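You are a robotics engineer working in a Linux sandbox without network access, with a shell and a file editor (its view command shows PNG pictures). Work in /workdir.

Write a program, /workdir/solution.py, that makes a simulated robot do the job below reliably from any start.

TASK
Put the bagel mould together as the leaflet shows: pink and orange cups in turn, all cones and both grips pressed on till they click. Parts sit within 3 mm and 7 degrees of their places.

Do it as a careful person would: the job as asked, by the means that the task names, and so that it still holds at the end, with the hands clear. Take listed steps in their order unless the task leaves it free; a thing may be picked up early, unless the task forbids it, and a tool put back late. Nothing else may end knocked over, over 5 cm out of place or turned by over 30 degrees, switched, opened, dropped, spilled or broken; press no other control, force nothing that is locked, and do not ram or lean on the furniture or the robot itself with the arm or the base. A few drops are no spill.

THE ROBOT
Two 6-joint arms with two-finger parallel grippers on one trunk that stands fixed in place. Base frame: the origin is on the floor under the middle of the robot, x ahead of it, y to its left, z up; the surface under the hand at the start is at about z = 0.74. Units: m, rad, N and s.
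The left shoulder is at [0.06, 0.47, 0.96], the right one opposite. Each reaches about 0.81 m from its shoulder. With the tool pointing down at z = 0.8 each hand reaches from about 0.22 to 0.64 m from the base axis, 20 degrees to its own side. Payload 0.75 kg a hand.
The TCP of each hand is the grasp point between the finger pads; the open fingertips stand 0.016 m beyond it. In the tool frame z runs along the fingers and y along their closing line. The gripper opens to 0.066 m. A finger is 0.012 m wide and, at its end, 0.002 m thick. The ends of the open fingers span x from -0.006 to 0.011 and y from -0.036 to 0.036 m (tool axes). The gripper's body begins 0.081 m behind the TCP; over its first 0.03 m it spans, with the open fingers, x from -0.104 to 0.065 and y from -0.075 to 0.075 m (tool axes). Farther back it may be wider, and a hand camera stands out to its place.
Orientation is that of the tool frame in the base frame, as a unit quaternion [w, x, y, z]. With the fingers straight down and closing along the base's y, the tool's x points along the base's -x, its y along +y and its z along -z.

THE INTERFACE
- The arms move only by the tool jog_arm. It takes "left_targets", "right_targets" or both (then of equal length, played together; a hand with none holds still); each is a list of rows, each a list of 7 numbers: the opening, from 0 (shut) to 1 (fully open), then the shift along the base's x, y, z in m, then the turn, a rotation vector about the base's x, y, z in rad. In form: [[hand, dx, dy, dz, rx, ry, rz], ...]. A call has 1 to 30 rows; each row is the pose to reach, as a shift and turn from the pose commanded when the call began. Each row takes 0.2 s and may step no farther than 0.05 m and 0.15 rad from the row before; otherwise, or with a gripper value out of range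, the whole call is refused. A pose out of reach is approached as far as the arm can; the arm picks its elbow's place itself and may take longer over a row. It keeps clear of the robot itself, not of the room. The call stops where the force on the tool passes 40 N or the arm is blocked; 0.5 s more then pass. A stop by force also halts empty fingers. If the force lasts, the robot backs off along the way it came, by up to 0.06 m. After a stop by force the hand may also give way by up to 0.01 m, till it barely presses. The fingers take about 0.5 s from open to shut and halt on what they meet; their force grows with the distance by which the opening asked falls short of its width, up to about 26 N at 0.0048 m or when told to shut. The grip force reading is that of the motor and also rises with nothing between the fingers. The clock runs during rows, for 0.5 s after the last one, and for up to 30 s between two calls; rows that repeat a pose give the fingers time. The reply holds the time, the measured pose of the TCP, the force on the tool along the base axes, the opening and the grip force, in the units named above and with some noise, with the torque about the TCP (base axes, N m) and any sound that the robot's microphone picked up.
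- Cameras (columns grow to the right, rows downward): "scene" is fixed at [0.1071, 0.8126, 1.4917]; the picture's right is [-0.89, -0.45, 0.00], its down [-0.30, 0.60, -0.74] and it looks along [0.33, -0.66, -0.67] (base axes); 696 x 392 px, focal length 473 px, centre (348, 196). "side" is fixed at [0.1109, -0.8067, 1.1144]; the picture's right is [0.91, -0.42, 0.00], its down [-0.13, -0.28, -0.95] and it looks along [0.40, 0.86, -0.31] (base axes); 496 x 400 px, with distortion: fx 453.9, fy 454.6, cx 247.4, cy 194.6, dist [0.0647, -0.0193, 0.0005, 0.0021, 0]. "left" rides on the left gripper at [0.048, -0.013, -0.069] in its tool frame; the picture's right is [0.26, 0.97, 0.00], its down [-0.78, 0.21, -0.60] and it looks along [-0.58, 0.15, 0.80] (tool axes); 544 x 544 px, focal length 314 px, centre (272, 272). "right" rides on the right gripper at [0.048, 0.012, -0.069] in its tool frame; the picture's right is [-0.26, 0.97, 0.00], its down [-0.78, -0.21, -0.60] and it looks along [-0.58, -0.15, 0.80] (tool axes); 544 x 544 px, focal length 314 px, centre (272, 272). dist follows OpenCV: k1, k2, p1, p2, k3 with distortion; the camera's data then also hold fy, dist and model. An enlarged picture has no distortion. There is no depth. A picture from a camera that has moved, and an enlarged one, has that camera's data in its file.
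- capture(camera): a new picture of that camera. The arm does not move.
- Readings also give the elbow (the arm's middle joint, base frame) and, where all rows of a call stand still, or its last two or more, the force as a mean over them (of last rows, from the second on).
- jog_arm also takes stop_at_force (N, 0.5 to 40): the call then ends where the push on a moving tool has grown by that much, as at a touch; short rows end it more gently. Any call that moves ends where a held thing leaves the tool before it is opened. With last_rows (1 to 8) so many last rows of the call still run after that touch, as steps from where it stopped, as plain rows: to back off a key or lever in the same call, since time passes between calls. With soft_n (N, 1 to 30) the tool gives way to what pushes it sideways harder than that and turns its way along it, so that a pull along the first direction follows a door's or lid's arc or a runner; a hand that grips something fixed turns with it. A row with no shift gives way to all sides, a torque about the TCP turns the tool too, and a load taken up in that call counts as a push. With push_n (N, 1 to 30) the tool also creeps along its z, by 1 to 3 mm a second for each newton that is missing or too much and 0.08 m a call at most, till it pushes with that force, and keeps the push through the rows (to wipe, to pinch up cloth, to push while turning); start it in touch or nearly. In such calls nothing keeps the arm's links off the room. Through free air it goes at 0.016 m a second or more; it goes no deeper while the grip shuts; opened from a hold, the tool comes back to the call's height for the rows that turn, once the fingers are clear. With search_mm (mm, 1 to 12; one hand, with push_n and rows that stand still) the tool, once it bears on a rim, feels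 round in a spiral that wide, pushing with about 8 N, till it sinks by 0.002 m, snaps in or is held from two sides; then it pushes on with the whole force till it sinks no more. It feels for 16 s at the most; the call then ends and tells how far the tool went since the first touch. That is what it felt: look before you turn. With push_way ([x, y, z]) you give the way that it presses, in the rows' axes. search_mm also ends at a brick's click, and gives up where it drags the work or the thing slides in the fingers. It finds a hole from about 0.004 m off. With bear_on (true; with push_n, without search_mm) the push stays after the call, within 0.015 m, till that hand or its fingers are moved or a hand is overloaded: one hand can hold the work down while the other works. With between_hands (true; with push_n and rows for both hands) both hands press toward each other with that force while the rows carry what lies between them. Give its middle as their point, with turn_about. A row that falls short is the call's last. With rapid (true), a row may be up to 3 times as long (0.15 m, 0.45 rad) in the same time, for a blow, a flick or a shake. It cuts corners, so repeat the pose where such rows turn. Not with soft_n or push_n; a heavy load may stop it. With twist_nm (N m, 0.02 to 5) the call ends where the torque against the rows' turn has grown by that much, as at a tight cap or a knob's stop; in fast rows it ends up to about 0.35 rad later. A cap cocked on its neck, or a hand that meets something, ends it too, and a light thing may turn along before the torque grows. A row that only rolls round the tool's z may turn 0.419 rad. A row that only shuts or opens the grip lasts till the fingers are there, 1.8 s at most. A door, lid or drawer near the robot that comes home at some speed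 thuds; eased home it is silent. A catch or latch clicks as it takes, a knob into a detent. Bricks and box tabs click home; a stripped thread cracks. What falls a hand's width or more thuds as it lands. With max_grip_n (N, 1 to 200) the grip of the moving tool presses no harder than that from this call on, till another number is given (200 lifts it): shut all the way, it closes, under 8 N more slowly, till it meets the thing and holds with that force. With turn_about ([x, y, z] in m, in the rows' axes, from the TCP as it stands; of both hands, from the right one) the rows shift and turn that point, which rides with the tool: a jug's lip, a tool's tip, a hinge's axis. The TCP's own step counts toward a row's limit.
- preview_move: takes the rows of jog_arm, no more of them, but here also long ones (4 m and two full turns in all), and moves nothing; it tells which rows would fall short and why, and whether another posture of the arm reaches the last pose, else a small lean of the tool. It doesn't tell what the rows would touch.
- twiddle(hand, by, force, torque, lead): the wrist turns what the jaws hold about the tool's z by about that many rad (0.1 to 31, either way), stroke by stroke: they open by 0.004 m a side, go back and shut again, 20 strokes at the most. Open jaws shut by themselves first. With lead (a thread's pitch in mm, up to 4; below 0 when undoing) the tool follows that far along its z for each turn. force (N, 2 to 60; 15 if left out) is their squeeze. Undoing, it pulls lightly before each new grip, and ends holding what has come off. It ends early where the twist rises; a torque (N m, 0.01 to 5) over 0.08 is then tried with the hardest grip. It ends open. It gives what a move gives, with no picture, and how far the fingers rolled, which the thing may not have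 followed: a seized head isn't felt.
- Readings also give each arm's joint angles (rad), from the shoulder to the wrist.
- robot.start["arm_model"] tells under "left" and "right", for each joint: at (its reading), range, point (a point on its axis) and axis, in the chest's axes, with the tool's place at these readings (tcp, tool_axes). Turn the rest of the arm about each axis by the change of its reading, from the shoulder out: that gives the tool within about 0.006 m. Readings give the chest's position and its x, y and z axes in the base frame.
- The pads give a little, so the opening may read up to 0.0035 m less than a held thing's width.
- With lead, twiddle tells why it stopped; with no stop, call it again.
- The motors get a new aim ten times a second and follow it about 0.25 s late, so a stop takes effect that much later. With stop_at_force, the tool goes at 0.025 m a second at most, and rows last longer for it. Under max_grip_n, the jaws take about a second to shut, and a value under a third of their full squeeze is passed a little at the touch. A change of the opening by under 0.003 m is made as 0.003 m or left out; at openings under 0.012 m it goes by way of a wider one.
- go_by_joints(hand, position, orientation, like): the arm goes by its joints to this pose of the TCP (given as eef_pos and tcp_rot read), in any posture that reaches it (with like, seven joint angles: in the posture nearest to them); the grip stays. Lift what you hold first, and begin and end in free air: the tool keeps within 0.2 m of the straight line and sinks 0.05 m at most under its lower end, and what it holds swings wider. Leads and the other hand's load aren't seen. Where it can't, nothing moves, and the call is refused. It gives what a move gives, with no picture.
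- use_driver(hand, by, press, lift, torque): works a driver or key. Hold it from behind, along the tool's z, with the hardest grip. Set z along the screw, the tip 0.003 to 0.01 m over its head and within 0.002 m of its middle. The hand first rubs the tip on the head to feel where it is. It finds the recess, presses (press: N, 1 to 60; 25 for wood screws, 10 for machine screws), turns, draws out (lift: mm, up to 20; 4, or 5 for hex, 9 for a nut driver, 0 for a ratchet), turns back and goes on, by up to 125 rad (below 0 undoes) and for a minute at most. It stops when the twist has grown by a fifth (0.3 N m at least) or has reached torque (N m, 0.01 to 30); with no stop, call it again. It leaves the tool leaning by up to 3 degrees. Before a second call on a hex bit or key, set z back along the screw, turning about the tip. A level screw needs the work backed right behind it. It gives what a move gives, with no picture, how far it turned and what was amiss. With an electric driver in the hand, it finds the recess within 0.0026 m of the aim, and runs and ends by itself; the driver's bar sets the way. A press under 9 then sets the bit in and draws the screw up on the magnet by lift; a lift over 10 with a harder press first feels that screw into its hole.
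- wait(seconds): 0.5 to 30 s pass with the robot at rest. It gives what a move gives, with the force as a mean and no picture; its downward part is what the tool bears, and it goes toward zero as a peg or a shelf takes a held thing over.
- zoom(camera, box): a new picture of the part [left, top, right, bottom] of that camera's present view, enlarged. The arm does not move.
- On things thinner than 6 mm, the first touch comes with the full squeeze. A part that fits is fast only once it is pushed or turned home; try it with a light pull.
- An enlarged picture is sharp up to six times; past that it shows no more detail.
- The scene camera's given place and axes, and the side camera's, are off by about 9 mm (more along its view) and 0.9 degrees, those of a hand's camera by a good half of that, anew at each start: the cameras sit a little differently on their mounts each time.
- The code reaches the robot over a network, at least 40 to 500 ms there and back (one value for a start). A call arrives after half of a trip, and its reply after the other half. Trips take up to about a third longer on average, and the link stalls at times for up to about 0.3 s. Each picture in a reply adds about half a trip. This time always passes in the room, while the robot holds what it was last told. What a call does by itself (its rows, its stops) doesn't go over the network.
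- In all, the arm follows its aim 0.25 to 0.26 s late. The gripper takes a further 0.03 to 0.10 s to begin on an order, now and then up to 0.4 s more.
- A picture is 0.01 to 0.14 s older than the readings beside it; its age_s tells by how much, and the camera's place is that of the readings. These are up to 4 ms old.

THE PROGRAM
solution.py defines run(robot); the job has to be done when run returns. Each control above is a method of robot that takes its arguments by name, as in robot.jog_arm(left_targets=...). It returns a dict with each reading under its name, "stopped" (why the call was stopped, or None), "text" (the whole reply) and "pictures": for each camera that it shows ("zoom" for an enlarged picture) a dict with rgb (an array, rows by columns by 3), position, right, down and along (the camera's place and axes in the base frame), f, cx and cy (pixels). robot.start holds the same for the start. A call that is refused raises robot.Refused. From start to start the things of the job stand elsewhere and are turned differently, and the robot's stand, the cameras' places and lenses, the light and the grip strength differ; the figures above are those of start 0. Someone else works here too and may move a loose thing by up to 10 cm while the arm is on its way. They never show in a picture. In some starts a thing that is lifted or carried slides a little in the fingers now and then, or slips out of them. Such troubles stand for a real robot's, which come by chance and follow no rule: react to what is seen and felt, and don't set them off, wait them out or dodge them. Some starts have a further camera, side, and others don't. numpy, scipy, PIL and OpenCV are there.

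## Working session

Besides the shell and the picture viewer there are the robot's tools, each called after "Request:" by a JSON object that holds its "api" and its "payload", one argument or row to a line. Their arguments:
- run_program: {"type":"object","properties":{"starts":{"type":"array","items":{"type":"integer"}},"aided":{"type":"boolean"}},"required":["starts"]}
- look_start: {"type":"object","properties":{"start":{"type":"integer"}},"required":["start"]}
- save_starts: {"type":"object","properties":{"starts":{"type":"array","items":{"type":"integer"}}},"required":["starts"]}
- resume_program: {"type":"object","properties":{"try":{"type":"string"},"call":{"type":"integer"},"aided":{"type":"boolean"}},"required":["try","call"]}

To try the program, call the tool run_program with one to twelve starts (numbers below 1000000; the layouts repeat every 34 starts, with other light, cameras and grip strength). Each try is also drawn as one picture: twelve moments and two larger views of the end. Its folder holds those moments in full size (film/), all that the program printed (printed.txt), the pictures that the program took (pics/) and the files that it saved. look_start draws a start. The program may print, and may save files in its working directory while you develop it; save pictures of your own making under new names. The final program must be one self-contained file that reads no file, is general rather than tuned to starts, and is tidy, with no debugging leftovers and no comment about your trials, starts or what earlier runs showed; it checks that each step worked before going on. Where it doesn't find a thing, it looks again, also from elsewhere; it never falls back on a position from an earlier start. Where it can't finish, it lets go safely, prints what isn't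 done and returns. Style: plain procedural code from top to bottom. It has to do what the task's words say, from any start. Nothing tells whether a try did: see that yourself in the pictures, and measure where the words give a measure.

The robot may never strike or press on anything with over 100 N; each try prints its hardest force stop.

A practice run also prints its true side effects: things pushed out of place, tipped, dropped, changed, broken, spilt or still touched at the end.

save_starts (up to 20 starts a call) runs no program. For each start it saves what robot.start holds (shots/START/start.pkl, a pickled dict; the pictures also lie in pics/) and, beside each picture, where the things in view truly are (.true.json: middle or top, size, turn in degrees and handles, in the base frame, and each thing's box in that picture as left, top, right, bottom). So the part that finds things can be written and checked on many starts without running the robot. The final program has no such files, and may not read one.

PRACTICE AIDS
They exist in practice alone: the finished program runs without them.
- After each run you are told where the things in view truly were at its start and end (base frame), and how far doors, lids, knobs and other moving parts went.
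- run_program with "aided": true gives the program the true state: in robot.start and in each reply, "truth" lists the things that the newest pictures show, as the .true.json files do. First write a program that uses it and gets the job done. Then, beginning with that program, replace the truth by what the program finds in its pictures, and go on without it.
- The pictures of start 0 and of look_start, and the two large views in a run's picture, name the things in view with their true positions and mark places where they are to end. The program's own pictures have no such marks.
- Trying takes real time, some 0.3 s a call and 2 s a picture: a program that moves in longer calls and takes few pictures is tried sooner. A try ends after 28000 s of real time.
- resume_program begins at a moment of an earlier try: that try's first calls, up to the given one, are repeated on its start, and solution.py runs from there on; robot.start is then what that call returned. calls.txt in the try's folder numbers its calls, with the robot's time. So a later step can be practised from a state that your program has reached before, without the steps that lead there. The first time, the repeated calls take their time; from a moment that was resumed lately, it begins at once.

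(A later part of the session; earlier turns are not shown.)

```bash
cd /workdir/runs; grep -E 'PLAN|PLACED FAR|track part|FAILED|JAM|no jam|sits' 028_start*/notes.txt | cut -c1-220; echo; tail -40 028_start153/notes.txt | cut -c1-240
```

```text
028_start147/notes.txt:44/120s PLAN pink left [577.1 325.9] (0.058, -1.05, 0.0) 4.18 lay [808.0 470.0]
028_start147/notes.txt:47/138s track part [-1.1 -0.8 0.7 -0.0 0.0 5.7] 0.87 0.78
028_start147/notes.txt:61/162s PLACED FAR 4.18
028_start147/notes.txt:61/162s PLAN pink left [320.2 341.5] (0.058, 0.25, 0.0) 0.47 stand [380.0 60.0]
028_start147/notes.txt:79/193s PLAN pink right [380.0 60.0] (0.058, 0.62, 0.0) 0.35 mount [596.2 -96.9]
028_start147/notes.txt:122/257s no jam [-0.7 -0.0 0.1 19.9 15.3 -2.0] 0.99
028_start147/notes.txt:122/257s sits cup [-0.8 -0.0 0.0 16.9 12.5 -2.0] 0.99 1.00
028_start147/notes.txt:122/257s PLAN pink left [520.6 430.3] (0.058, 0.25, 0.0) 0.19 stand [380.0 60.0]
028_start147/notes.txt:141/293s PLAN pink right [380.0 60.0] (0.058, 0.45, 0.0) 0.20 mount [520.9 -190.3]
028_start147/notes.txt:183/360s no jam [-0.3 -0.7 1.0 18.8 -5.1 -2.3] 0.99
028_start147/notes.txt:183/360s sits cup [-0.3 -0.7 0.9 15.7 -1.8 -4.6] 0.98 1.00
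028_start147/notes.txt:183/360s PLAN pink left [808.0 470.0] (0.058, -1.05, 0.0) 9.60 stand [380.0 60.0]
028_start147/notes.txt:187/373s track part [2.4 0.4 0.3 -0.0 0.0 10.3] 0.87 0.76
028_start147/notes.txt:206/407s PLAN pink right [380.0 60.0] (0.058, 0.45, 0.0) 0.25 mount [501.6 -24.8]
028_start147/notes.txt:260/487s no jam [-0.0 0.3 1.4 25.9 5.8 -7.8] 0.99
028_start147/notes.txt:260/487s sits cup [-0.0 0.3 1.3 22.9 4.3 -8.3] 0.99 1.00
028_start147/notes.txt:260/487s PLAN orange right [372.8 -49.1] (0.058, 0.25, 0.0) 0.09 mount [602.3 -181.3]
028_start147/notes.txt:291/532s no jam [-0.2 0.5 0.2 19.8 20.5 2.3] 0.99
028_start147/notes.txt:291/532s sits cup [-0.2 0.5 0.1 14.5 15.7 2.9] 0.99 1.00
028_start147/notes.txt:291/532s PLAN orange left [432.3 326.8] (0.058, 0.72, 0.0) 1.33 mount [584.0 -14.7]
028_start147/notes.txt:320/586s no jam [0.9 -0.1 0.5 -16.4 -0.9 1.9] 0.99
028_start147/notes.txt:320/586s sits cup [0.9 -0.1 0.5 -10.6 -1.8 2.5] 0.99 1.00
028_start147/notes.txt:320/586s PLAN orange left [436.1 156.2] (0.058, 0.25, 0.0) 0.18 stand [380.0 -20.0]
028_start147/notes.txt:338/616s PLAN orange right [380.0 -20.0] (0.058, 0.25, 0.0) 0.13 mount [511.5 -108.0]
028_start147/notes.txt:370/666s no jam [-0.5 0.2 -0.2 12.6 8.0 -6.1] 0.99
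028_start147/notes.txt:370/666s sits cup [-0.5 0.2 -0.3 9.6 6.3 -6.2] 0.98 1.00
028_start147/notes.txt:372/672s sits cup [-0.4 0.6 0.7 1.9 2.0 0.1] 0.96 1.00
028_start147/notes.txt:372/672s sits cup [-0.3 -0.7 1.2 -3.8 -5.4 2.6] 0.99 1.00
028_start147/notes.txt:372/672s sits cup [0.1 1.3 0.3 -9.7 -1.4 -0.6] 0.98 1.00
028_start147/notes.txt:372/672s sits cup [0.3 0.6 0.7 -3.6 6.9 0.1] 0.97 0.89
028_start147/notes.txt:372/672s sits cup [1.4 0.0 0.6 0.6 5.8 -0.3] 0.98 0.68
028_start147/notes.txt:372/672s sits cup [-0.5 0.5 0.6 -0.8 -6.7 0.2] 0.98 1.00
028_start152/notes.txt:72/207s PLAN pink left [477.4 420.7] (0.058, 0.45, 0.0) 0.19 mount [546.6 63.8]
028_start152/notes.txt:97/249s no jam [-0.8 0.3 0.6 6.3 10.6 -2.0] 0.98
028_start152/notes.txt:97/249s sits cup [-0.8 0.3 0.6 8.9 8.3 -1.6] 0.98 1.00
028_start152/notes.txt:97/249s PLAN pink left [524.6 276.6] (0.058, 0.45, 0.0) 0.11 mount [465.9 -24.5]
028_start152/notes.txt:122/282s no jam [-0.4 0.5 0.7 1.8 4.2 -0.3] 0.98
028_start152/notes.txt:122/282s sits cup [-0.4 0.4 0.7 6.5 7.1 1.3] 0.98 1.00
028_start152/notes.txt:122/282s PLAN pink left [340.1 161.9] (0.058, 0.25, 0.0) 0.08 mount [457.4 142.4]
028_start152/notes.txt:149/318s no jam [-0.4 0.5 0.8 -7.3 15.0 2.0] 0.99
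028_start152/notes.txt:149/318s sits cup [-0.4 0.5 0.8 -4.8 12.4 2.7] 0.99 1.00
028_start152/notes.txt:149/318s PLAN orange left [403.1 292.2] (0.058, 0.62, 0.0) 0.68 mount [548.5 -20.4]
028_start152/notes.txt:172/350s no jam [0.8 0.0 0.2 -14.0 -11.8 0.5] 0.98
028_start152/notes.txt:172/350s sits cup [0.8 0.0 0.2 -8.2 -7.3 -0.5] 0.98 1.00
028_start152/notes.txt:172/350s PLAN orange left [290.2 372.3] (0.058, 0.25, 0.0) 0.11 mount [542.2 145.9]
028_start152/notes.txt:199/390s no jam [0.1 0.3 0.3 9.9 8.9 0.4] 0.98
028_start152/notes.txt:199/390s sits cup [0.1 0.3 0.2 10.0 8.0 1.7] 0.98 1.00
028_start152/notes.txt:199/390s PLAN orange left [730.5 383.2] (0.058, 0.62, 0.0) 0.37 mount [461.8 59.2]
028_start152/notes.txt:229/428s no jam [0.4 -0.2 -0.5 -16.8 -16.1 -0.9] 0.96
028_start152/notes.txt:229/428s sits cup [0.4 -0.2 -0.6 -9.4 -17.4 -0.1] 0.96 1.00
028_start152/notes.txt:231/434s sits cup [-0.2 0.1 0.2 6.9 1.8 0.7] 0.97 1.00
028_start152/notes.txt:231/434s sits cup [-0.3 0.2 -0.3 26.7 1.5 -0.0] 0.94 0.83
028_start152/notes.txt:231/434s sits cup [-0.3 0.4 0.4 5.9 -10.0 -0.0] 0.97 0.55
028_start152/notes.txt:231/434s sits cup [1.4 -0.1 0.1 16.2 1.9 0.8] 0.95 1.00
028_start152/notes.txt:231/434s sits cup [0.4 0.6 0.5 -3.3 -0.7 -0.8] 0.98 1.00
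028_start152/notes.txt:231/434s sits cup [1.0 -0.3 -0.2 11.3 3.4 0.0] 0.97 1.00
028_start153/notes.txt:45/110s PLAN pink left [606.9 365.1] (0.058, -1.05, 0.0) 6.18 lay [795.3 396.2]
028_start153/notes.txt:48/126s track part [3.0 0.6 -3.8 -0.0 0.0 2.4] 0.87 0.82
028_start153/notes.txt:65/146s PLACED FAR 6.18
028_start153/notes.txt:65/146s PLAN pink right [287.7 48.0] (0.058, 0.45, 0.0) 0.21 mount [548.1 -80.3]
028_start153/notes.txt:90/180s no jam [0.2 -0.5 0.9 3.4 24.5 -0.9] 0.99
028_start153/notes.txt:90/180s sits cup [0.2 -0.5 0.9 3.8 20.9 0.4] 0.99 1.00
028_start153/notes.txt:90/180s PLAN pink left [312.7 266.7] (0.058, 0.45, 0.0) 0.18 mount [465.2 4.3]
028_start153/notes.txt:116/213s no jam [0.8 -0.0 0.4 18.7 15.4 1.1] 0.99
028_start153/notes.txt:116/213s sits cup [0.8 -0.0 0.4 14.8 12.4 0.2] 0.99 1.00
028_start153/notes.txt:116/213s PLAN pink left [795.3 396.2] (0.058, -0.89, 0.0) 8.44 stand [340.0 80.0]
028_start153/notes.txt:119/223s track part [0.4 0.7 -2.9 0.0 0.0 -19.0] 0.93 0.65
028_start153/notes.txt:139/251s PLAN pink right [340.0 60.0] (0.058, 0.25, 0.0) 0.14 mount [463.3 -163.5]
028_start153/notes.txt:165/284s no jam [-0.5 -0.3 0.7 -19.8 9.3 -0.7] 0.99
028_start153/notes.txt:165/284s sits cup [-0.6 -0.4 0.6 -11.5 3.8 -1.3] 0.98 1.00
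028_start153/notes.txt:165/284s PLAN orange left [345.5 385.6] (0.058, 0.62, 0.0) 0.38 mount [547.8 2.9]
028_start153/notes.txt:190/319s no jam [0.0 -2.0 2.7 -57.3 -17.0 1.3] 0.98
028_start153/notes.txt:190/319s sits cup [0.1 -2.1 2.6 -48.6 -5.7 1.2] 0.98 1.00
028_start153/notes.txt:194/330s sits cup [0.0 -0.9 0.2 3.8 0.6 -0.2] 0.99 1.00
028_start153/notes.txt:194/330s sits cup [0.8 -0.1 -0.0 -1.7 11.5 0.7] 0.99 0.70
028_start153/notes.txt:194/330s sits cup [-0.5 -0.6 0.4 -3.3 4.8 1.6] 1.00 0.69
028_start153/notes.txt:194/330s sits cup [1.4 -0.7 0.2 -69.4 0.4 0.1] 0.93 1.00
028_start153/notes.txt:194/330s PLAN orange left [562.9 169.9] (0.058, 0.25, 0.0) 0.24 stand [340.0 -40.0]
028_start153/notes.txt:215/362s PLAN orange right [340.0 -40.0] (0.058, 0.25, 0.0) 0.12 mount [546.8 -163.6]
028_start153/notes.txt:245/403s no jam [0.5 -0.2 0.9 -8.6 -0.4 -1.5] 0.98
028_start153/notes.txt:245/403s sits cup [0.5 -0.2 0.9 -3.7 -2.6 -1.1] 0.98 1.00
028_start153/notes.txt:245/403s PLAN orange left [451.6 174.3] (0.058, 0.62, 0.0) 0.45 mount [465.0 -80.6]
028_start153/notes.txt:281/447s no jam [-0.5 0.7 0.1 -21.4 12.3 0.4] 0.99
028_start153/notes.txt:281/447s sits cup [-0.5 0.7 0.1 -19.4 11.2 0.6] 0.99 1.00
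028_start153/notes.txt:285/459s sits cup [0.1 -0.8 0.2 1.5 0.8 0.1] 0.99 1.00
028_start153/notes.txt:285/459s sits cup [0.9 -0.0 0.2 -4.6 4.9 -0.7] 0.99 0.72
028_start153/notes.txt:285/459s sits cup [-0.5 -0.6 0.5 -3.5 2.1 0.8] 0.99 0.70
028_start153/notes.txt:285/459s sits cup [1.7 -0.4 0.4 -64.7 3.8 -0.3] 0.91 1.00
028_start153/notes.txt:285/459s sits cup [0.4 -0.9 0.2 -2.8 4.9 0.8] 0.99 1.00
028_start153/notes.txt:285/459s sits cup [-0.5 0.0 0.2 11.1 6.0 -0.7] 0.99 1.00
028_start161/notes.txt:44/112s PLAN pink left [519.0 96.6] (0.058, 0.25, 0.0) 0.45 stand [440.0 80.0]
028_start161/notes.txt:63/150s PLAN pink right [440.0 80.0] (0.058, 0.62, 0.0) 0.40 mount [555.2 -119.8]
028_start161/notes.txt:89/186s no jam [0.3 -0.8 0.5 13.0 21.2 -0.4] 0.99
028_start161/notes.txt:89/186s sits cup [0.2 -0.8 0.4 10.8 19.0 0.6] 0.99 1.00
028_start161/notes.txt:89/186s PLAN pink left [627.8 140.9] (0.058, 0.62, 0.0) 0.63 stand [440.0 80.0]
028_start161/notes.txt:111/220s PLAN pink right [440.0 80.0] (0.058, 0.62, 0.0) 0.37 mount [476.3 -206.5]
028_start161/notes.txt:114/229s track part [7.5 -0.7 0.1 -0.0 -0.0 -5.3] 0.03 1.00
028_start161/notes.txt:120/246s PLAN pink right [477.9 78.5] (0.058, 0.72, 0.0) 0.64 mount [475.0 -204.6]
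028_start161/notes.txt:144/279s no jam [-0.3 0.2 0.4 26.2 12.4 -2.8] 0.99
028_start161/notes.txt:144/279s sits cup [-0.3 0.2 0.4 20.7 10.2 -2.9] 0.99 1.00
028_start161/notes.txt:144/279s PLAN pink left [525.0 366.9] (0.058, 0.45, 0.0) 0.31 mount [468.2 -40.0]
028_start161/notes.txt:186/334s no jam [0.4 -0.1 0.6 -14.4 13.4 0.3] 0.99
028_start161/notes.txt:186/334s sits cup [0.4 -0.1 0.5 -10.6 12.3 0.5] 0.99 1.00
028_start161/notes.txt:186/334s PLAN orange right [343.7 64.7] (0.058, 0.25, 0.0) 0.17 mount [556.7 -200.1]
028_start161/notes.txt:212/374s no jam [0.0 -0.3 0.3 -5.4 7.5 0.2] 0.99
028_start161/notes.txt:212/374s sits cup [0.0 -0.3 0.3 -3.8 2.8 0.6] 0.99 1.00
028_start161/notes.txt:212/374s PLAN orange right [329.8 159.1] (0.058, 0.62, 0.0) 0.64 mount [549.9 -33.8]
028_start161/notes.txt:234/401s no jam [-0.4 -0.7 0.0 21.5 10.1 1.5] 0.99
028_start161/notes.txt:234/401s sits cup [-0.4 -0.7 0.0 18.2 8.5 1.7] 0.99 1.00
028_start161/notes.txt:234/401s PLAN orange left [412.6 158.0] (0.058, 0.72, 0.0) 1.37 mount [469.7 -120.0]
028_start161/notes.txt:261/439s no jam [1.0 0.9 0.0 -14.9 7.7 0.1] 0.99
028_start161/notes.txt:261/439s sits cup [1.0 0.9 -0.0 -9.9 6.9 0.6] 0.99 1.00
028_start161/notes.txt:264/447s sits cup [0.4 -0.9 0.0 4.2 0.5 0.2] 0.98 1.00
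028_start161/notes.txt:264/447s sits cup [-0.2 0.7 0.0 1.0 -1.5 -0.8] 0.99 1.00
028_start161/notes.txt:264/447s sits cup [0.7 0.1 -0.6 0.5 4.8 -0.8] 0.97 0.96
028_start161/notes.txt:264/447s sits cup [0.1 -0.7 -0.3 2.5 11.7 -1.1] 0.99 1.00
028_start161/notes.txt:264/447s sits cup [0.1 -0.4 -0.6 -1.6 10.1 -0.3] 0.98 0.85
028_start161/notes.txt:264/447s sits cup [1.2 0.5 -0.2 3.4 3.4 -1.4] 0.96 1.00
028_start162/notes.txt:76/213s PLAN pink right [346.3 -29.8] (0.058, 0.45, 0.0) 0.19 mount [569.0 -115.9]
028_start162/notes.txt:100/251s no jam [0.2 0.1 0.0 5.5 28.3 -0.3] 0.99
028_start162/notes.txt:100/251s sits cup [0.2 0.1 0.0 5.2 24.5 -1.2] 0.99 1.00
028_start162/notes.txt:100/251s PLAN pink right [425.6 109.0] (0.058, 0.62, 0.0) 0.43 mount [492.0 -205.5]
028_start162/notes.txt:129/287s no jam [0.5 0.1 -0.3 14.8 21.1 -2.1] 0.99
028_start162/notes.txt:129/287s sits cup [0.5 0.1 -0.3 12.9 18.7 -1.5] 0.99 1.00
028_start162/notes.txt:129/287s PLAN pink left [677.2 301.0] (0.058, 0.62, 0.0) 0.40 mount [479.3 -39.0]
028_start162/notes.txt:156/327s no jam [-0.5 0.1 0.8 -24.9 -3.3 0.0] 0.99
028_start162/notes.txt:156/327s sits cup [-0.5 0.1 0.7 -18.2 -2.5 0.7] 0.99 1.00
028_start162/notes.txt:156/327s PLAN orange right [317.9 173.6] (0.058, 0.72, 0.0) 0.72 mount [573.9 -199.9]
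028_start162/notes.txt:183/370s no jam [-0.9 0.0 -0.0 13.3 19.8 1.8] 0.99
028_start162/notes.txt:183/370s sits cup [-0.9 0.0 -0.1 9.0 14.2 2.1] 0.99 1.00
028_start162/notes.txt:183/370s PLAN orange left [479.5 255.6] (0.058, 0.72, 0.0) 1.36 mount [563.0 -31.9]
028_start162/notes.txt:210/411s no jam [-0.4 0.2 0.6 -13.2 -7.6 -0.0] 0.99
028_start162/notes.txt:210/411s sits cup [-0.4 0.2 0.6 -7.6 -6.7 -0.5] 0.99 1.00
028_start162/notes.txt:210/411s PLAN orange left [602.4 196.9] (0.058, 0.25, 0.0) 0.14 stand [360.0 -40.0]
028_start162/notes.txt:228/436s PLAN orange right [360.0 -40.0] (0.058, 0.25, 0.0) 0.10 mount [485.6 -123.4]
028_start162/notes.txt:252/474s no jam [0.6 0.3 0.3 3.8 1.5 0.6] 0.98
028_start162/notes.txt:252/474s sits cup [0.6 0.3 0.3 3.1 1.7 0.7] 0.98 1.00
028_start162/notes.txt:254/479s sits cup [0.5 0.7 0.3 5.7 4.3 -0.5] 0.98 1.00
028_start162/notes.txt:254/479s sits cup [0.7 0.4 0.2 -3.3 -4.5 -1.1] 0.99 0.69
028_start162/notes.txt:254/479s sits cup [-0.2 0.4 0.2 5.6 7.9 0.7] 0.99 0.74
028_start162/notes.txt:254/479s sits cup [-0.8 0.3 -0.6 4.1 8.8 0.1] 0.98 1.00
028_start162/notes.txt:254/479s sits cup [0.4 0.4 -0.1 2.3 3.7 0.1] 0.95 1.00
028_start162/notes.txt:254/479s sits cup [0.8 0.4 0.4 9.2 2.0 0.8] 0.98 1.00

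238/396s in [1.4 -0.7 -4.8 -0.3 -5.6 -0.5] [-3.4 -1.7 2.2] False
239/397s in [2.9 -1.5 -2.3 2.5 -12.8 -4.1] [-4.1 -1.0 2.3] False
240/398s on [1.1 -1.0 -1.0 -1.8 -3.2 -5.2] [0.6 1.1 2.1] False
245/403s frame [-0.1 -0.2 -1.3 3.9 4.0 -2.2] 0.72 120.28
245/403s no jam [0.5 -0.2 0.9 -8.6 -0.4 -1.5] 0.98
245/403s sits cup [0.5 -0.2 0.9 -3.7 -2.6 -1.1] 0.98 1.00
245/403s PLAN orange left [451.6 174.3] (0.058, 0.62, 0.0) 0.45 mount [465.0 -80.6]
249/412s seen [0.4 1.4 -0.8] 0.89
250/414s settle [-0.7 -0.2 -0.5 3.3 -1.6 -1.5]
251/415s down [-0.6 0.1 -1.2 0.6 4.9 -1.6] [-3.0 1.5 1.4]
255/419s gap 47.90
258/425s hold [-2.4 0.2 1.0 -2.4 -2.8 -0.3] 0.94 0.79
258/425s frame [-0.6 -1.0 0.0 2.7 -1.4 -0.6] 0.70 108.61
260/426s hold [0.1 -0.0 -0.0 -2.2 -2.9 2.4] 0.94 0.79
260/426s frame [-0.3 -0.4 -0.4 0.9 -3.8 -0.1] 0.72 91.17
260/426s AIM orange left 464.33 -84.48 759.33 464.14 -82.06 741.83 -9.77 -1.14 -2.88 -0.65 1.56
260/426s settle [2.0 -0.4 -4.5 0.7 -4.2 3.2]
261/427s settle [-1.0 0.2 -0.9 3.3 -2.7 3.8]
262/428s settle [-1.0 0.9 -5.4 3.4 0.3 1.9]
263/430s settle [0.2 1.4 1.7 -6.3 -6.2 2.5]
269/435s hold [0.0 -0.0 0.0 -2.4 -2.8 2.5] 0.95 0.79
269/435s frame [0.3 0.1 -0.4 0.8 -3.6 0.2] 0.73 89.60
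269/435s AIM orange left 465.48 -84.93 758.47 464.36 -81.96 741.84 -9.59 -2.92 -6.68 -0.64 1.56
269/435s settle [1.1 0.7 -4.0 2.1 -2.5 6.9]
270/436s settle [-0.4 -0.7 -1.2 4.6 -2.1 -2.3]
271/437s settle [-0.4 -0.8 -1.2 2.7 -0.7 0.9]
272/438s settle [-0.4 -0.8 -1.2 2.7 -0.7 0.9]
274/441s in [-0.8 -1.6 -5.2 -0.6 2.3 1.1] [0.2 1.8 1.7] False
275/442s in [1.1 -2.4 -1.1 -7.9 -0.8 3.1] [-0.6 2.5 1.3] False
276/443s on [0.9 -1.3 -0.3 -4.2 -2.8 1.5] [-4.3 7.3 5.1] False
281/447s frame [-0.1 0.4 -0.2 2.1 -2.0 -0.8] 0.66 136.88
281/447s no jam [-0.5 0.7 0.1 -21.4 12.3 0.4] 0.99
281/447s sits cup [-0.5 0.7 0.1 -19.4 11.2 0.6] 0.99 1.00
281/447s INSPECT
285/459s sits cup [0.1 -0.8 0.2 1.5 0.8 0.1] 0.99 1.00
285/459s sits cup [0.9 -0.0 0.2 -4.6 4.9 -0.7] 0.99 0.72
285/459s sits cup [-0.5 -0.6 0.5 -3.5 2.1 0.8] 0.99 0.70
285/459s sits cup [1.7 -0.4 0.4 -64.7 3.8 -0.3] 0.91 1.00
285/459s sits cup [0.4 -0.9 0.2 -2.8 4.9 0.8] 0.99 1.00
285/459s sits cup [-0.5 0.0 0.2 11.1 6.0 -0.7] 0.99 1.00
```

```bash
cd /workdir/dev; wc -l p*.py; cat p5_job.py
```

```text
  256 p1_arm.py
  396 p2_see.py
  333 p3_find.py
  515 p4_plan.py
  514 p5_job.py
 2014 total


# ---------------------------------------------------------------- handling parts

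# The most force that the fingers may use on each thing, and how far above its seat a part begins to enter.
SQUEEZE = {"cup": 8.0, "cone": 200.0, "grip": 200.0, "frame": 200.0}
ENTRY = {"cup": 0.006, "cone": 0.0085, "grip": 0.009}

# Below this opening the fingers have lost a part; above the other they have a cup by its flange, which slips.
EMPTY_GAP = {"cup": 0.04, "cone": 0.004, "grip": 0.004}
FLANGE_GAP = 0.0502


def lifted(pose, height):
    return pose[0] + height * UP, pose[1]


def above(hand, pose):
    return tool_pose(hand)[0][2] - pose[0][2]


def hover(hand, pose):
    """Goes to the place above a tool pose and takes a picture there."""
    q = joints_for(hand, *lifted(pose, HOVER), slack=0.15)
    return take_view(hand) if q is not None and travel(hand, q) else None


def lower(hand, pose, within=0.003):
    """Comes down to a tool pose. False if the hand stays farther above it than this."""
    for _ in range(2):
        if not reach(hand, [pose], 0.5):
            return False
        if above(hand, pose) < 0.003:
            break
    return above(hand, pose) < within


def rise(hand):
    pose = tool_pose(hand)
    if not reach(hand, [lifted(pose, HOVER / 3), lifted(pose, HOVER)]) and above(hand, pose) < HOVER / 2:
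        drive(hand, [arms[hand]["q"] - [0, HOVER / 0.5, 0, 0, 0, 0]], 0.6)


def still_held(hand):
    """Whether the fingers hold their part; where one was lost is kept for the search."""
    arm = arms[hand]
    if arm["held"] is not None and arm["gap"] < EMPTY_GAP[SHAPE[arm["held"]["kind"]]]:
        print(f"A {SHAPE[arm['held']['kind']]} slipped out of the fingers and has to be found again.")
        note("LOST", arm["gap"], tool_pose(hand)[0] * 1000)
        arm["held"], world["changed at"] = None, np.r_[tool_pose(hand)[0][:2], TABLE]
    return arm["held"] is not None


def pinch(grasp):
    """Comes down around a thing and shuts the fingers. If they do not hold it, they open and rise again."""
    hand, style, pose, shape = grasp["hand"], grasp["style"], grasp["pose"], SHAPE[grasp["part"]["kind"]]
    for last in (False, True):
        if not (reach(hand, [lifted(pose, 0.017)]) and settle(hand, lifted(pose, 0.017), 0.001) and lower(hand, pose)):
            break
        note("down", pose_miss(tool_pose(hand), pose) * 1000, force(hand))
        set_gap(hand, 0.0, max_grip_n=SQUEEZE[shape])
        gap = arms[hand]["gap"]
        note("gap", gap * 1000)
        held = 0.72 * style["width"] - 0.002 < gap < style["width"] + 0.003 + 0.015 * abs(style["skew"])
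        if held and (last or shape != "cup" or gap < FLANGE_GAP):
            return True
        set_gap(hand, style["gap"])
        if not held:
            break
        note("FLANGE")
        pose = lifted(pose, 0.003)
    note("PINCH FAILED", pose_miss(tool_pose(hand), pose) * 1000, force(hand))
    rise(hand)
    return False


def take(grasp):
    """Looks closely at a part and picks it up. False if it is not as expected, or not in the fingers."""
    hand, part, style = grasp["hand"], grasp["part"], grasp["style"]
    arm, before = arms[hand], dict(part)
    arm["opening"] = style["gap"]
    part["failures"].append((hand, style["name"]))
    view = hover(hand, grasp["pose"])
    if view is None:
        return False
    note_parts(view, part)
    if part["view"] != view["number"] and not track_part(view, part):
        note("NOT SEEN")
        forget(part)
        world["changed at"] = middle(part)
        return False
    note("seen", (middle(part) - middle(before)) * 1000, part["merit"])
    alike = [dict(other, headings=[heading]) for other in styles(part) if other["name"] == style["name"]
             for heading in other["headings"] if abs(wrap(heading - grasp["heading"])) < 0.25]
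    maps = height_maps(all_but(part))
    grasp = cheapest(best_grasp(hand, part, other, maps, 0.02) for other in alike)
    if not possible(grasp) or part["kind"] != before["kind"] or part["pose"][1][:, 2] @ before["pose"][1][:, 2] < 0.9:
        note("CHANGED")
        return False
    if not pinch(grasp):
        part["merit"] = 0.4
        return False
    forget(part)
    offset = (grasp["pose"][0] - tool_pose(hand)[0]) @ grasp["pose"][1] * [1, 0, 1]
    arm.update(held=part, hold=(grasp["hold"][0] + offset, grasp["hold"][1]), grasp=grasp, touched=False)
    rise(hand)
    return still_held(hand)


def let_go(hand):
    """Opens the fingers a little and leaves upward. Returns the part, with the pose in which it was left."""
    arm = arms[hand]
    part, arm["held"] = arm["held"], None
    part.update(pose=carried(tool_pose(hand), arm["hold"]), merit=0.7)
    set_gap(hand, release_gap(arm["grasp"]))
    rise(hand)
    return part


def held_grasp(hand):
    return dict(arms[hand]["grasp"], hold=arms[hand]["hold"])


def put_down(hand, way):
    """Sets the held part on the table as planned, or else on another free place."""
    arm, part, tried = arms[hand], arms[hand]["held"], []
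    track_hold(take_view(hand))
    for _ in range(8):
        grasp, maps, room = held_grasp(hand), height_maps(all_but()), elbow_room(part)
        spots = free_spots(part, [hand], tool_pose(hand)[0])
        choices = [(spot, table_poses(grasp, spot, stand)) for stand in (True, False) for spot in spots]
        if way["spot"] is not None:
            any_spin = way["stand"] and part["kind"] != "grip"
            choices.insert(0, (way["spot"], table_poses(grasp, way["spot"], True) if any_spin else [way["goal"]]))
        settings = (dict(best_setting(grasp, poses, maps), spot=spot) for spot, poses in choices
                    if height_under(room, spot) > 0.01 and all(length(spot - other) > 0.02 for other in tried))
        setting = next(filter(possible, settings), None)
        if setting is None:
            break
        tried.append(setting["spot"])
        view = hover(hand, holding(arm["hold"], setting["pose"]))
        if not still_held(hand):
            return
        if view is None:
            continue
        track_hold(view)
        note_parts(view)
        pose = holding(arm["hold"], setting["pose"])
        clear = (height_under(elbow_room(part), setting["spot"]) > 0.005 and looks_bare(view, setting["spot"])
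                 and ease(hand, pose, release_gap(grasp), height_maps(all_but()), 0.05) < np.inf)
        down = clear and reach(hand, [lifted(pose, 0.008)]) and lower(hand, lifted(pose, -0.001), 0.008)
        note("put", clear, down, pose_miss(tool_pose(hand), pose) * 1000, force(hand))
        if not still_held(hand):
            return
        if down:
            let_go(hand)
            if upright(part) and part["kind"] != "grip":
                part["pose"] = resting(SHAPE[part["kind"]], setting["spot"], np.eye(3))
            if way["spot"] is not None:
                part["failures"] = []
            world["parts"].append(part)
            return
        arm["touched"] = arm["touched"] or clear
        rise(hand)
    set_down_anyhow(hand)


def set_down_anyhow(hand):
    """Lowers the hand over a free place until it or its load is on the table, and lets go."""
    note("ANYHOW")
    arm = arms[hand]
    spot = (free_spots(arm["held"], [hand], tool_pose(hand)[0]) + [tool_pose(hand)[0]])[0]
    axes = tool_axes(bearing(spot - shoulder(hand)), 0.25)
    pose = np.r_[spot[:2], TABLE - (moving_points(hand) @ axes[2]).min()], axes
    if hover(hand, pose):
        lower(hand, pose)
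    let_go(hand)
    world["changed at"] = np.r_[spot[:2], TABLE]


# ---------------------------------------------------------------- mounting

def clicked(hand):
    return any(word in arms[hand]["sounds"] for word in ("snap", "click"))


def sight_seat(view, seat):
    """Measures the seat close up. False if it is not as expected."""
    found = track_frame(view, seat_pose(seat)[0])
    if seat["kind"] != "cone":
        return found
    return not note_jam(view, seat["cup"]) and track_cup(view, seat)


def seated(hand, seat, spin):
    """The tool pose that has the held part in its seat, turned by spin in the frame."""
    return holding(arms[hand]["hold"], (seat_pose(seat)[0], world["frame"]["pose"][1] @ spin))


def run_up(hand, entry):
    """The pose from which the shoulder alone brings the tool down to the entry, and the held part's way there."""
    q, point = joints_for(hand, *entry, slack=0.2), arms[hand]["hold"][0]
    if q is None:
        return lifted(entry, 0.006), UP
    start = tool_pose(hand, q - [0, 0.006 / length((entry[0] - shoulder(hand))[:2]), 0, 0, 0, 0])
    return start, start[0] - entry[0] + (start[1] - entry[1]) @ point


def thread(hand, seat, spin):
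    """Lines the held part up just above its seat and lowers it in. False if it catches.

    The more often it has caught, the farther aside it is aimed, and the sooner a cup is left to slide in by itself.
    """
    arm, shape, misses = arms[hand], SHAPE[seat["kind"]], seat["misses"]
    entry, leeway = ENTRY[shape], 0.0008 * min(misses, 3) if shape == "cup" else 0.0
    aside = 0.0006 * np.sqrt(max(misses - 1, 0) % 9) * about_z(2.4 * misses)[:, 0]
    if not reach(hand, [run_up(hand, lifted(seated(hand, seat, spin), entry + 0.001))[0]]) or not still_held(hand):
        return False
    view = take_view(hand)
    if not track_hold(view) or not sight_seat(view, seat):
        return False
    goal = seated(hand, seat, spin)
    note("AIM", seat["kind"], hand, *["%.2f" % v for v in np.r_[in_hand(view)[0]["pose"][0] * 1000, seat_pose(seat)[0] * 1000, turn_of(in_hand(view)[0]["pose"][1] @ (world["frame"]["pose"][1] @ spin).T) * 1000, bearing(goal[1][:, 0]), bearing(world["frame"]["pose"][1][:, 0])]])
    start, way = run_up(hand, (goal[0] + entry * UP + aside, goal[1]))
    if not settle(hand, start, 0.0006, arm["hold"][0], way):
        return False
    for _ in range(2):
        drop = above(hand, goal) - entry + 0.0045
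        if drop > 0.0015:
            drive(hand, [arm["q"] + [0, drop / length((goal[0] - shoulder(hand))[:2]), 0, 0, 0, 0]], 0.2)
            note("in", pose_miss(tool_pose(hand), goal) * 1000, force(hand), clicked(hand))
    if above(hand, goal) > entry - 0.002 + leeway:
        return False
    reach(hand, [goal], 0.3)
    note("on", pose_miss(tool_pose(hand), goal) * 1000, force(hand), clicked(hand))
    return above(hand, goal) < (0.003 + leeway if shape == "cup" else 0.007)


def back_off(hand):
    """Lifts the held part off what it has caught on; the first move may only take away the push."""
    pose = lifted(tool_pose(hand), 0.007)
    for _ in range(3):
        if not reach(hand, [pose]) or above(hand, pose) > -0.003:
            break


def press_home(hand):
    """Presses harder and harder until the part clicks."""
    for _ in range(7):
        if clicked(hand) or not lean_on(hand, 5.0):
            break
        note("press", force(hand), clicked(hand))
    return clicked(hand)


def leave_mounted(hand, seat):
    """Lets go of the part in its seat and looks whether it sits there."""
    drive(hand, [arms[hand]["q"] - [0, 0.0002, 0, 0, 0, 0]])
    seat["part"] = dict(let_go(hand), pose=seat_pose(seat))
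    view = take_view(hand)
    track_frame(view, seat_pose(seat)[0])
    jammed = SHAPE[seat["kind"]] == "cup" and note_jam(view, seat)
    if not jammed and sits_well(view, seat) is False:
        inspect()


def mount(hand, seat):
    """Brings the held part to its seat and, but for a cup, presses it on till it clicks.

    A part that was pressed in vain has shifted in the fingers, and is not tried again before it is taken anew.
    """
    arm = arms[hand]
    for _ in range(3):
        setting = best_setting(held_grasp(hand), seat_poses(seat), seat_maps(seat), 0.02)
        if not seat_is_ready(seat) or not possible(setting):
            return
        spin = world["frame"]["pose"][1].T @ setting["pose"][1]
        view = hover(hand, seated(hand, seat, spin))
        if not still_held(hand) or view is None or not track_hold(view):
            return
        if not sight_seat(view, seat):
            inspect()
            continue
        if ease(hand, seated(hand, seat, spin), release_gap(arm["grasp"]), seat_maps(seat), 0.05) == np.inf:
            continue
        for _ in range(3):
            arm["sounds"] = ""
            entered = thread(hand, seat, spin)
            if not still_held(hand):
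                return
            if clicked(hand) or entered and (SHAPE[seat["kind"]] == "cup" or press_home(hand)):
                leave_mounted(hand, seat)
                return
            arm["touched"], seat["misses"] = True, seat["misses"] + 1
            back_off(hand)
            if entered or not seat_is_ready(seat):
                rise(hand)
                return
        rise(hand)


# ---------------------------------------------------------------- keeping track

def get_ready(robot):
    link["robot"] = robot
    world.update({"parts": [], "seats": [], "frame": {"kind": "frame", "pose": None}, "room": ROBOT_STAND,
                  "reserved": np.zeros(GRID.shape[:2], np.uint8), "changed at": None})
    for hand in SIDE:
        arms[hand] = {"offsets": np.zeros(6), "base": np.zeros(3), "camera": (MOUNT_PLACE[hand], MOUNT_AXES[hand]),
                      "opening": FULL_GAP, "held": None, "sounds": "", "surveys": 0}
    take_readings(robot.start)
    for arm in arms.values():
        arm["aim"] = arm["q"]


def calibrate():
    """Surveys the table and calibrates both arms against the frame. False if the pictures do not agree."""
    views, closer, sightings = [], [], []
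    for hand in ("right", "left"):
        own = list(overviews(hand))
        if len(own) < 2 or calibrate_camera(own) < 0.4:
            return False
        views += own
    for view in views:
        sighted = spot_frame(view, 0.55)
        if sighted is not None:
            sightings.append((view, sighted))
            world["frame"]["pose"] = level_pose(carried(camera_pose(view), sighted))
    if not sightings:
        return False
    calibrate_arms(sightings)
    map_room(views)
    for hand in ("left", "right"):
        closer += frame_views(hand, 4)
    for view in closer:
        sighted = sight_frame(view, world["frame"]["pose"], 0.38) or spot_frame(view, 0.55)
        sightings += [] if sighted is None else [(view, sighted)]
    misses = calibrate_arms(sightings)
    note("calibration", misses, len(closer), world["frame"]["pose"][0] * 1000)
    if (misses > 10).sum() > 1 or any(sum(view["hand"] == hand for view, _ in sightings) < 3 for hand in SIDE):
        return False
    map_room(views)
    for view in views + closer:
        note_parts(view)
    return True


def lay_out_seats():
    """The seats in the leaflet's order; the row nearer the robot is pink, orange, pink."""
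    axes = world["frame"]["pose"][1]
    holes = sorted(HOLES, key=lambda hole: -(axes @ hole)[0])
    cups = [{"kind": "pink" if ((axes @ (hole * [0, 1, 0]))[0] < 0) == (hole[0] != 0) else "orange",
             "place": hole - FLANGE * UP, "axes": np.eye(3)} for hole in holes]
    cones = [{"kind": "cone", "place": cup["place"] + CUP_FLOOR * UP, "axes": np.eye(3), "cup": cup} for cup in cups]
    grips = [{"kind": "grip", "place": rib - 0.0012 * UP, "axes": about_z(np.pi / 2)} for rib in RIBS]
    world["seats"] = sorted(cups, key=lambda cup: cup["kind"] != "pink") + cones + grips
    for seat in world["seats"]:
        seat.update(part=None, misses=0)


def seat_is_ready(seat):
    return seat["part"] is None and (seat["kind"] != "cone" or seat["cup"]["part"] is not None)


def open_seats():
    return [seat for seat in world["seats"] if seat_is_ready(seat) and seat["tries"] < 12]


def loose_parts(*kinds):
    """The surest of the known loose parts, no more of a kind than can be left."""
    parts = sorted(world["parts"], key=lambda part: -part["merit"])
    return [part for kind in kinds for part in [part for part in parts if part["kind"] == kind][:missing().count(kind)]]


def missing():
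    return [seat["kind"] for seat in world["seats"] if seat["part"] is None]


def all_known():
    return sum(part["merit"] > 0.35 for part in loose_parts(*KINDS)) == len(missing())


def search(point):
    """Looks for missing parts, first around this place."""
    note("SEARCH", point * 1000)
    for view in looks_at(point):
        if length(point - world["frame"]["pose"][0]) < 0.25:
            note_frame(view)
        note_parts(view)
        if all_known():
            return


def inspect():
    """Finds the frame again and looks at all that was mounted. A seat that never shows its part counts as empty."""
    note("INSPECT")
    doubted = [(seat, []) for seat in world["seats"] if seat["part"] is not None]
    for view in looks_at(world["frame"]["pose"][0]):
        if note_frame(view):
            doubted = [(seat, verdicts + [sits_well(view, seat)]) for seat, verdicts in doubted]
            doubted = [(seat, verdicts) for seat, verdicts in doubted if True not in verdicts]
            if all(verdicts.count(False) >= 3 for _, verdicts in doubted):
                break
    for seat, verdicts in doubted:
        if verdicts.count(False) >= 2:
            note("EMPTY", seat["kind"])
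            seat["part"], world["changed at"] = None, seat_pose(seat)[0]


# ---------------------------------------------------------------- the job

# After this many seconds no new step is begun.
PATIENCE = 3600.0


def carry_out(way, seat=None):
    """Takes a part, and mounts it or sets it down elsewhere."""
    note("PLAN", way["part"]["kind"], way["hand"], middle(way["part"])[:2] * 1000, str(way["style"]["name"]), way["cost"],
         *(("mount", seat_pose(seat)[0][:2] * 1000) if way["spot"] is None else ("stand" if way["stand"] else "lay", way["spot"][:2] * 1000)))
    if take(way) and way["spot"] is None:
        mount(way["hand"], seat)
    if still_held(way["hand"]):
        put_down(way["hand"], way)
    point, world["changed at"] = world["changed at"], None
    if point is not None and not all_known():
        search(point)


def drag_frame(way):
    """Pinches the frame and slides it over the table to its new place."""
    hand = way["hand"]
    note("DRAG", hand, pose_miss(world["frame"]["pose"], way["goal"]) * 1000, way["style"]["lean"], way["cost"])
    arms[hand]["opening"] = way["style"]["gap"]
    view = hover(hand, way["pose"])
    seen = view is not None and track_frame(view, way["part"]["pose"][0])
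    if seen and pinch(dict(way, pose=holding(way["hold"], world["frame"]["pose"]))):
        hold = seen_from(tool_pose(hand), world["frame"]["pose"])
        reach(hand, [lifted(holding(hold, pose), 0.001) for pose in frame_path(way["goal"])[1:]], 0.3)
        note("dragged", pose_miss(carried(tool_pose(hand), hold), way["goal"]) * 1000, force(hand))
        shift_frame(level_pose(carried(tool_pose(hand), hold)))
        set_gap(hand, way["style"]["gap"])
        rise(hand)
    inspect()


def make_room(limit):
    """Fetches the parts that the filled mould would hem in, and slides the frame to where all seats are in reach."""
    for _ in range(12):
        parts = loose_parts(*KINDS)
        hemmed = [part for part in parts if hindrance(world["frame"]["pose"], part) > 6]
        drag = NO_WAY if within_reach(world["frame"]["pose"], limit) and not hemmed else plan_drag(hemmed)
        path = frame_path(drag["goal"]) if possible(drag) else []
        swept = tops_of([{"kind": "frame", "pose": pose} for pose in path], 0.006)
        in_way = [part for part in parts if ((tops_of([part], 0.002) > TABLE) & (swept > TABLE)).any()]
        later = mould_at(drag.get("goal", world["frame"]["pose"]))
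        world["reserved"] = (np.maximum(cv2.dilate(swept, disc(0.02)), tops_of(later, 0.02)) > TABLE).astype(np.uint8)
        maps = height_maps(later)
        awkward = in_way + [part for part in parts
                            if cheapest(grasps(part, maps))["cost"] > 3.0 and part.get("moves", 0) < 3]
        way = first_way(plan_aside, awkward) or first_way(plan_unblocking, awkward)
        if way is not None:
            way["part"]["moves"] = way["part"].get("moves", 0) + 1
            carry_out(way)
        elif path:
            drag_frame(drag)
            limit += 0.3
        else:
            break
    world["reserved"][:] = 0


def work_toward(seat):
    """Does the next step for a seat or, where there is none, removes what hinders."""
    seat["tries"] += 1
    parts = loose_parts(seat["kind"])
    strays = [part for part in loose_parts(*KINDS) if on_frame(middle(part), 0.0)]
    way = first_way(plan_aside, strays) or plan_step(seat, parts)
    if not possible(way):
        way = first_way(plan_unblocking, parts) or NO_WAY
    if possible(way):
        carry_out(way, seat)
        world["reserved"][:] = 0
        return
    note("NO WAY", seat["kind"], len(parts))
    seat["tries"] += 2
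    for part in parts:
        forget(part)
    search(middle(parts[0]) if parts else world["frame"]["pose"][0])
    make_room(2.0)


def run(robot):
    get_ready(robot)
    if not any(calibrate() for _ in range(3)):
        print("Not done: the mould's frame was not found, so nothing was mounted.")
        return
    lay_out_seats()
    if not all_known():
        search(world["frame"]["pose"][0])
    make_room(0.9)
    for _ in range(3):
        for seat in world["seats"]:
            seat["tries"] = 0
        while open_seats() and link["time"] < PATIENCE:
            work_toward(open_seats()[0])
        inspect()
        if not missing():
            break
    for hand in SIDE:
        park(hand)
    if missing():
        print("Not done: these seats are empty: " + ", ".join(missing()) + ".")
    else:
        print("The mould is complete.")
```

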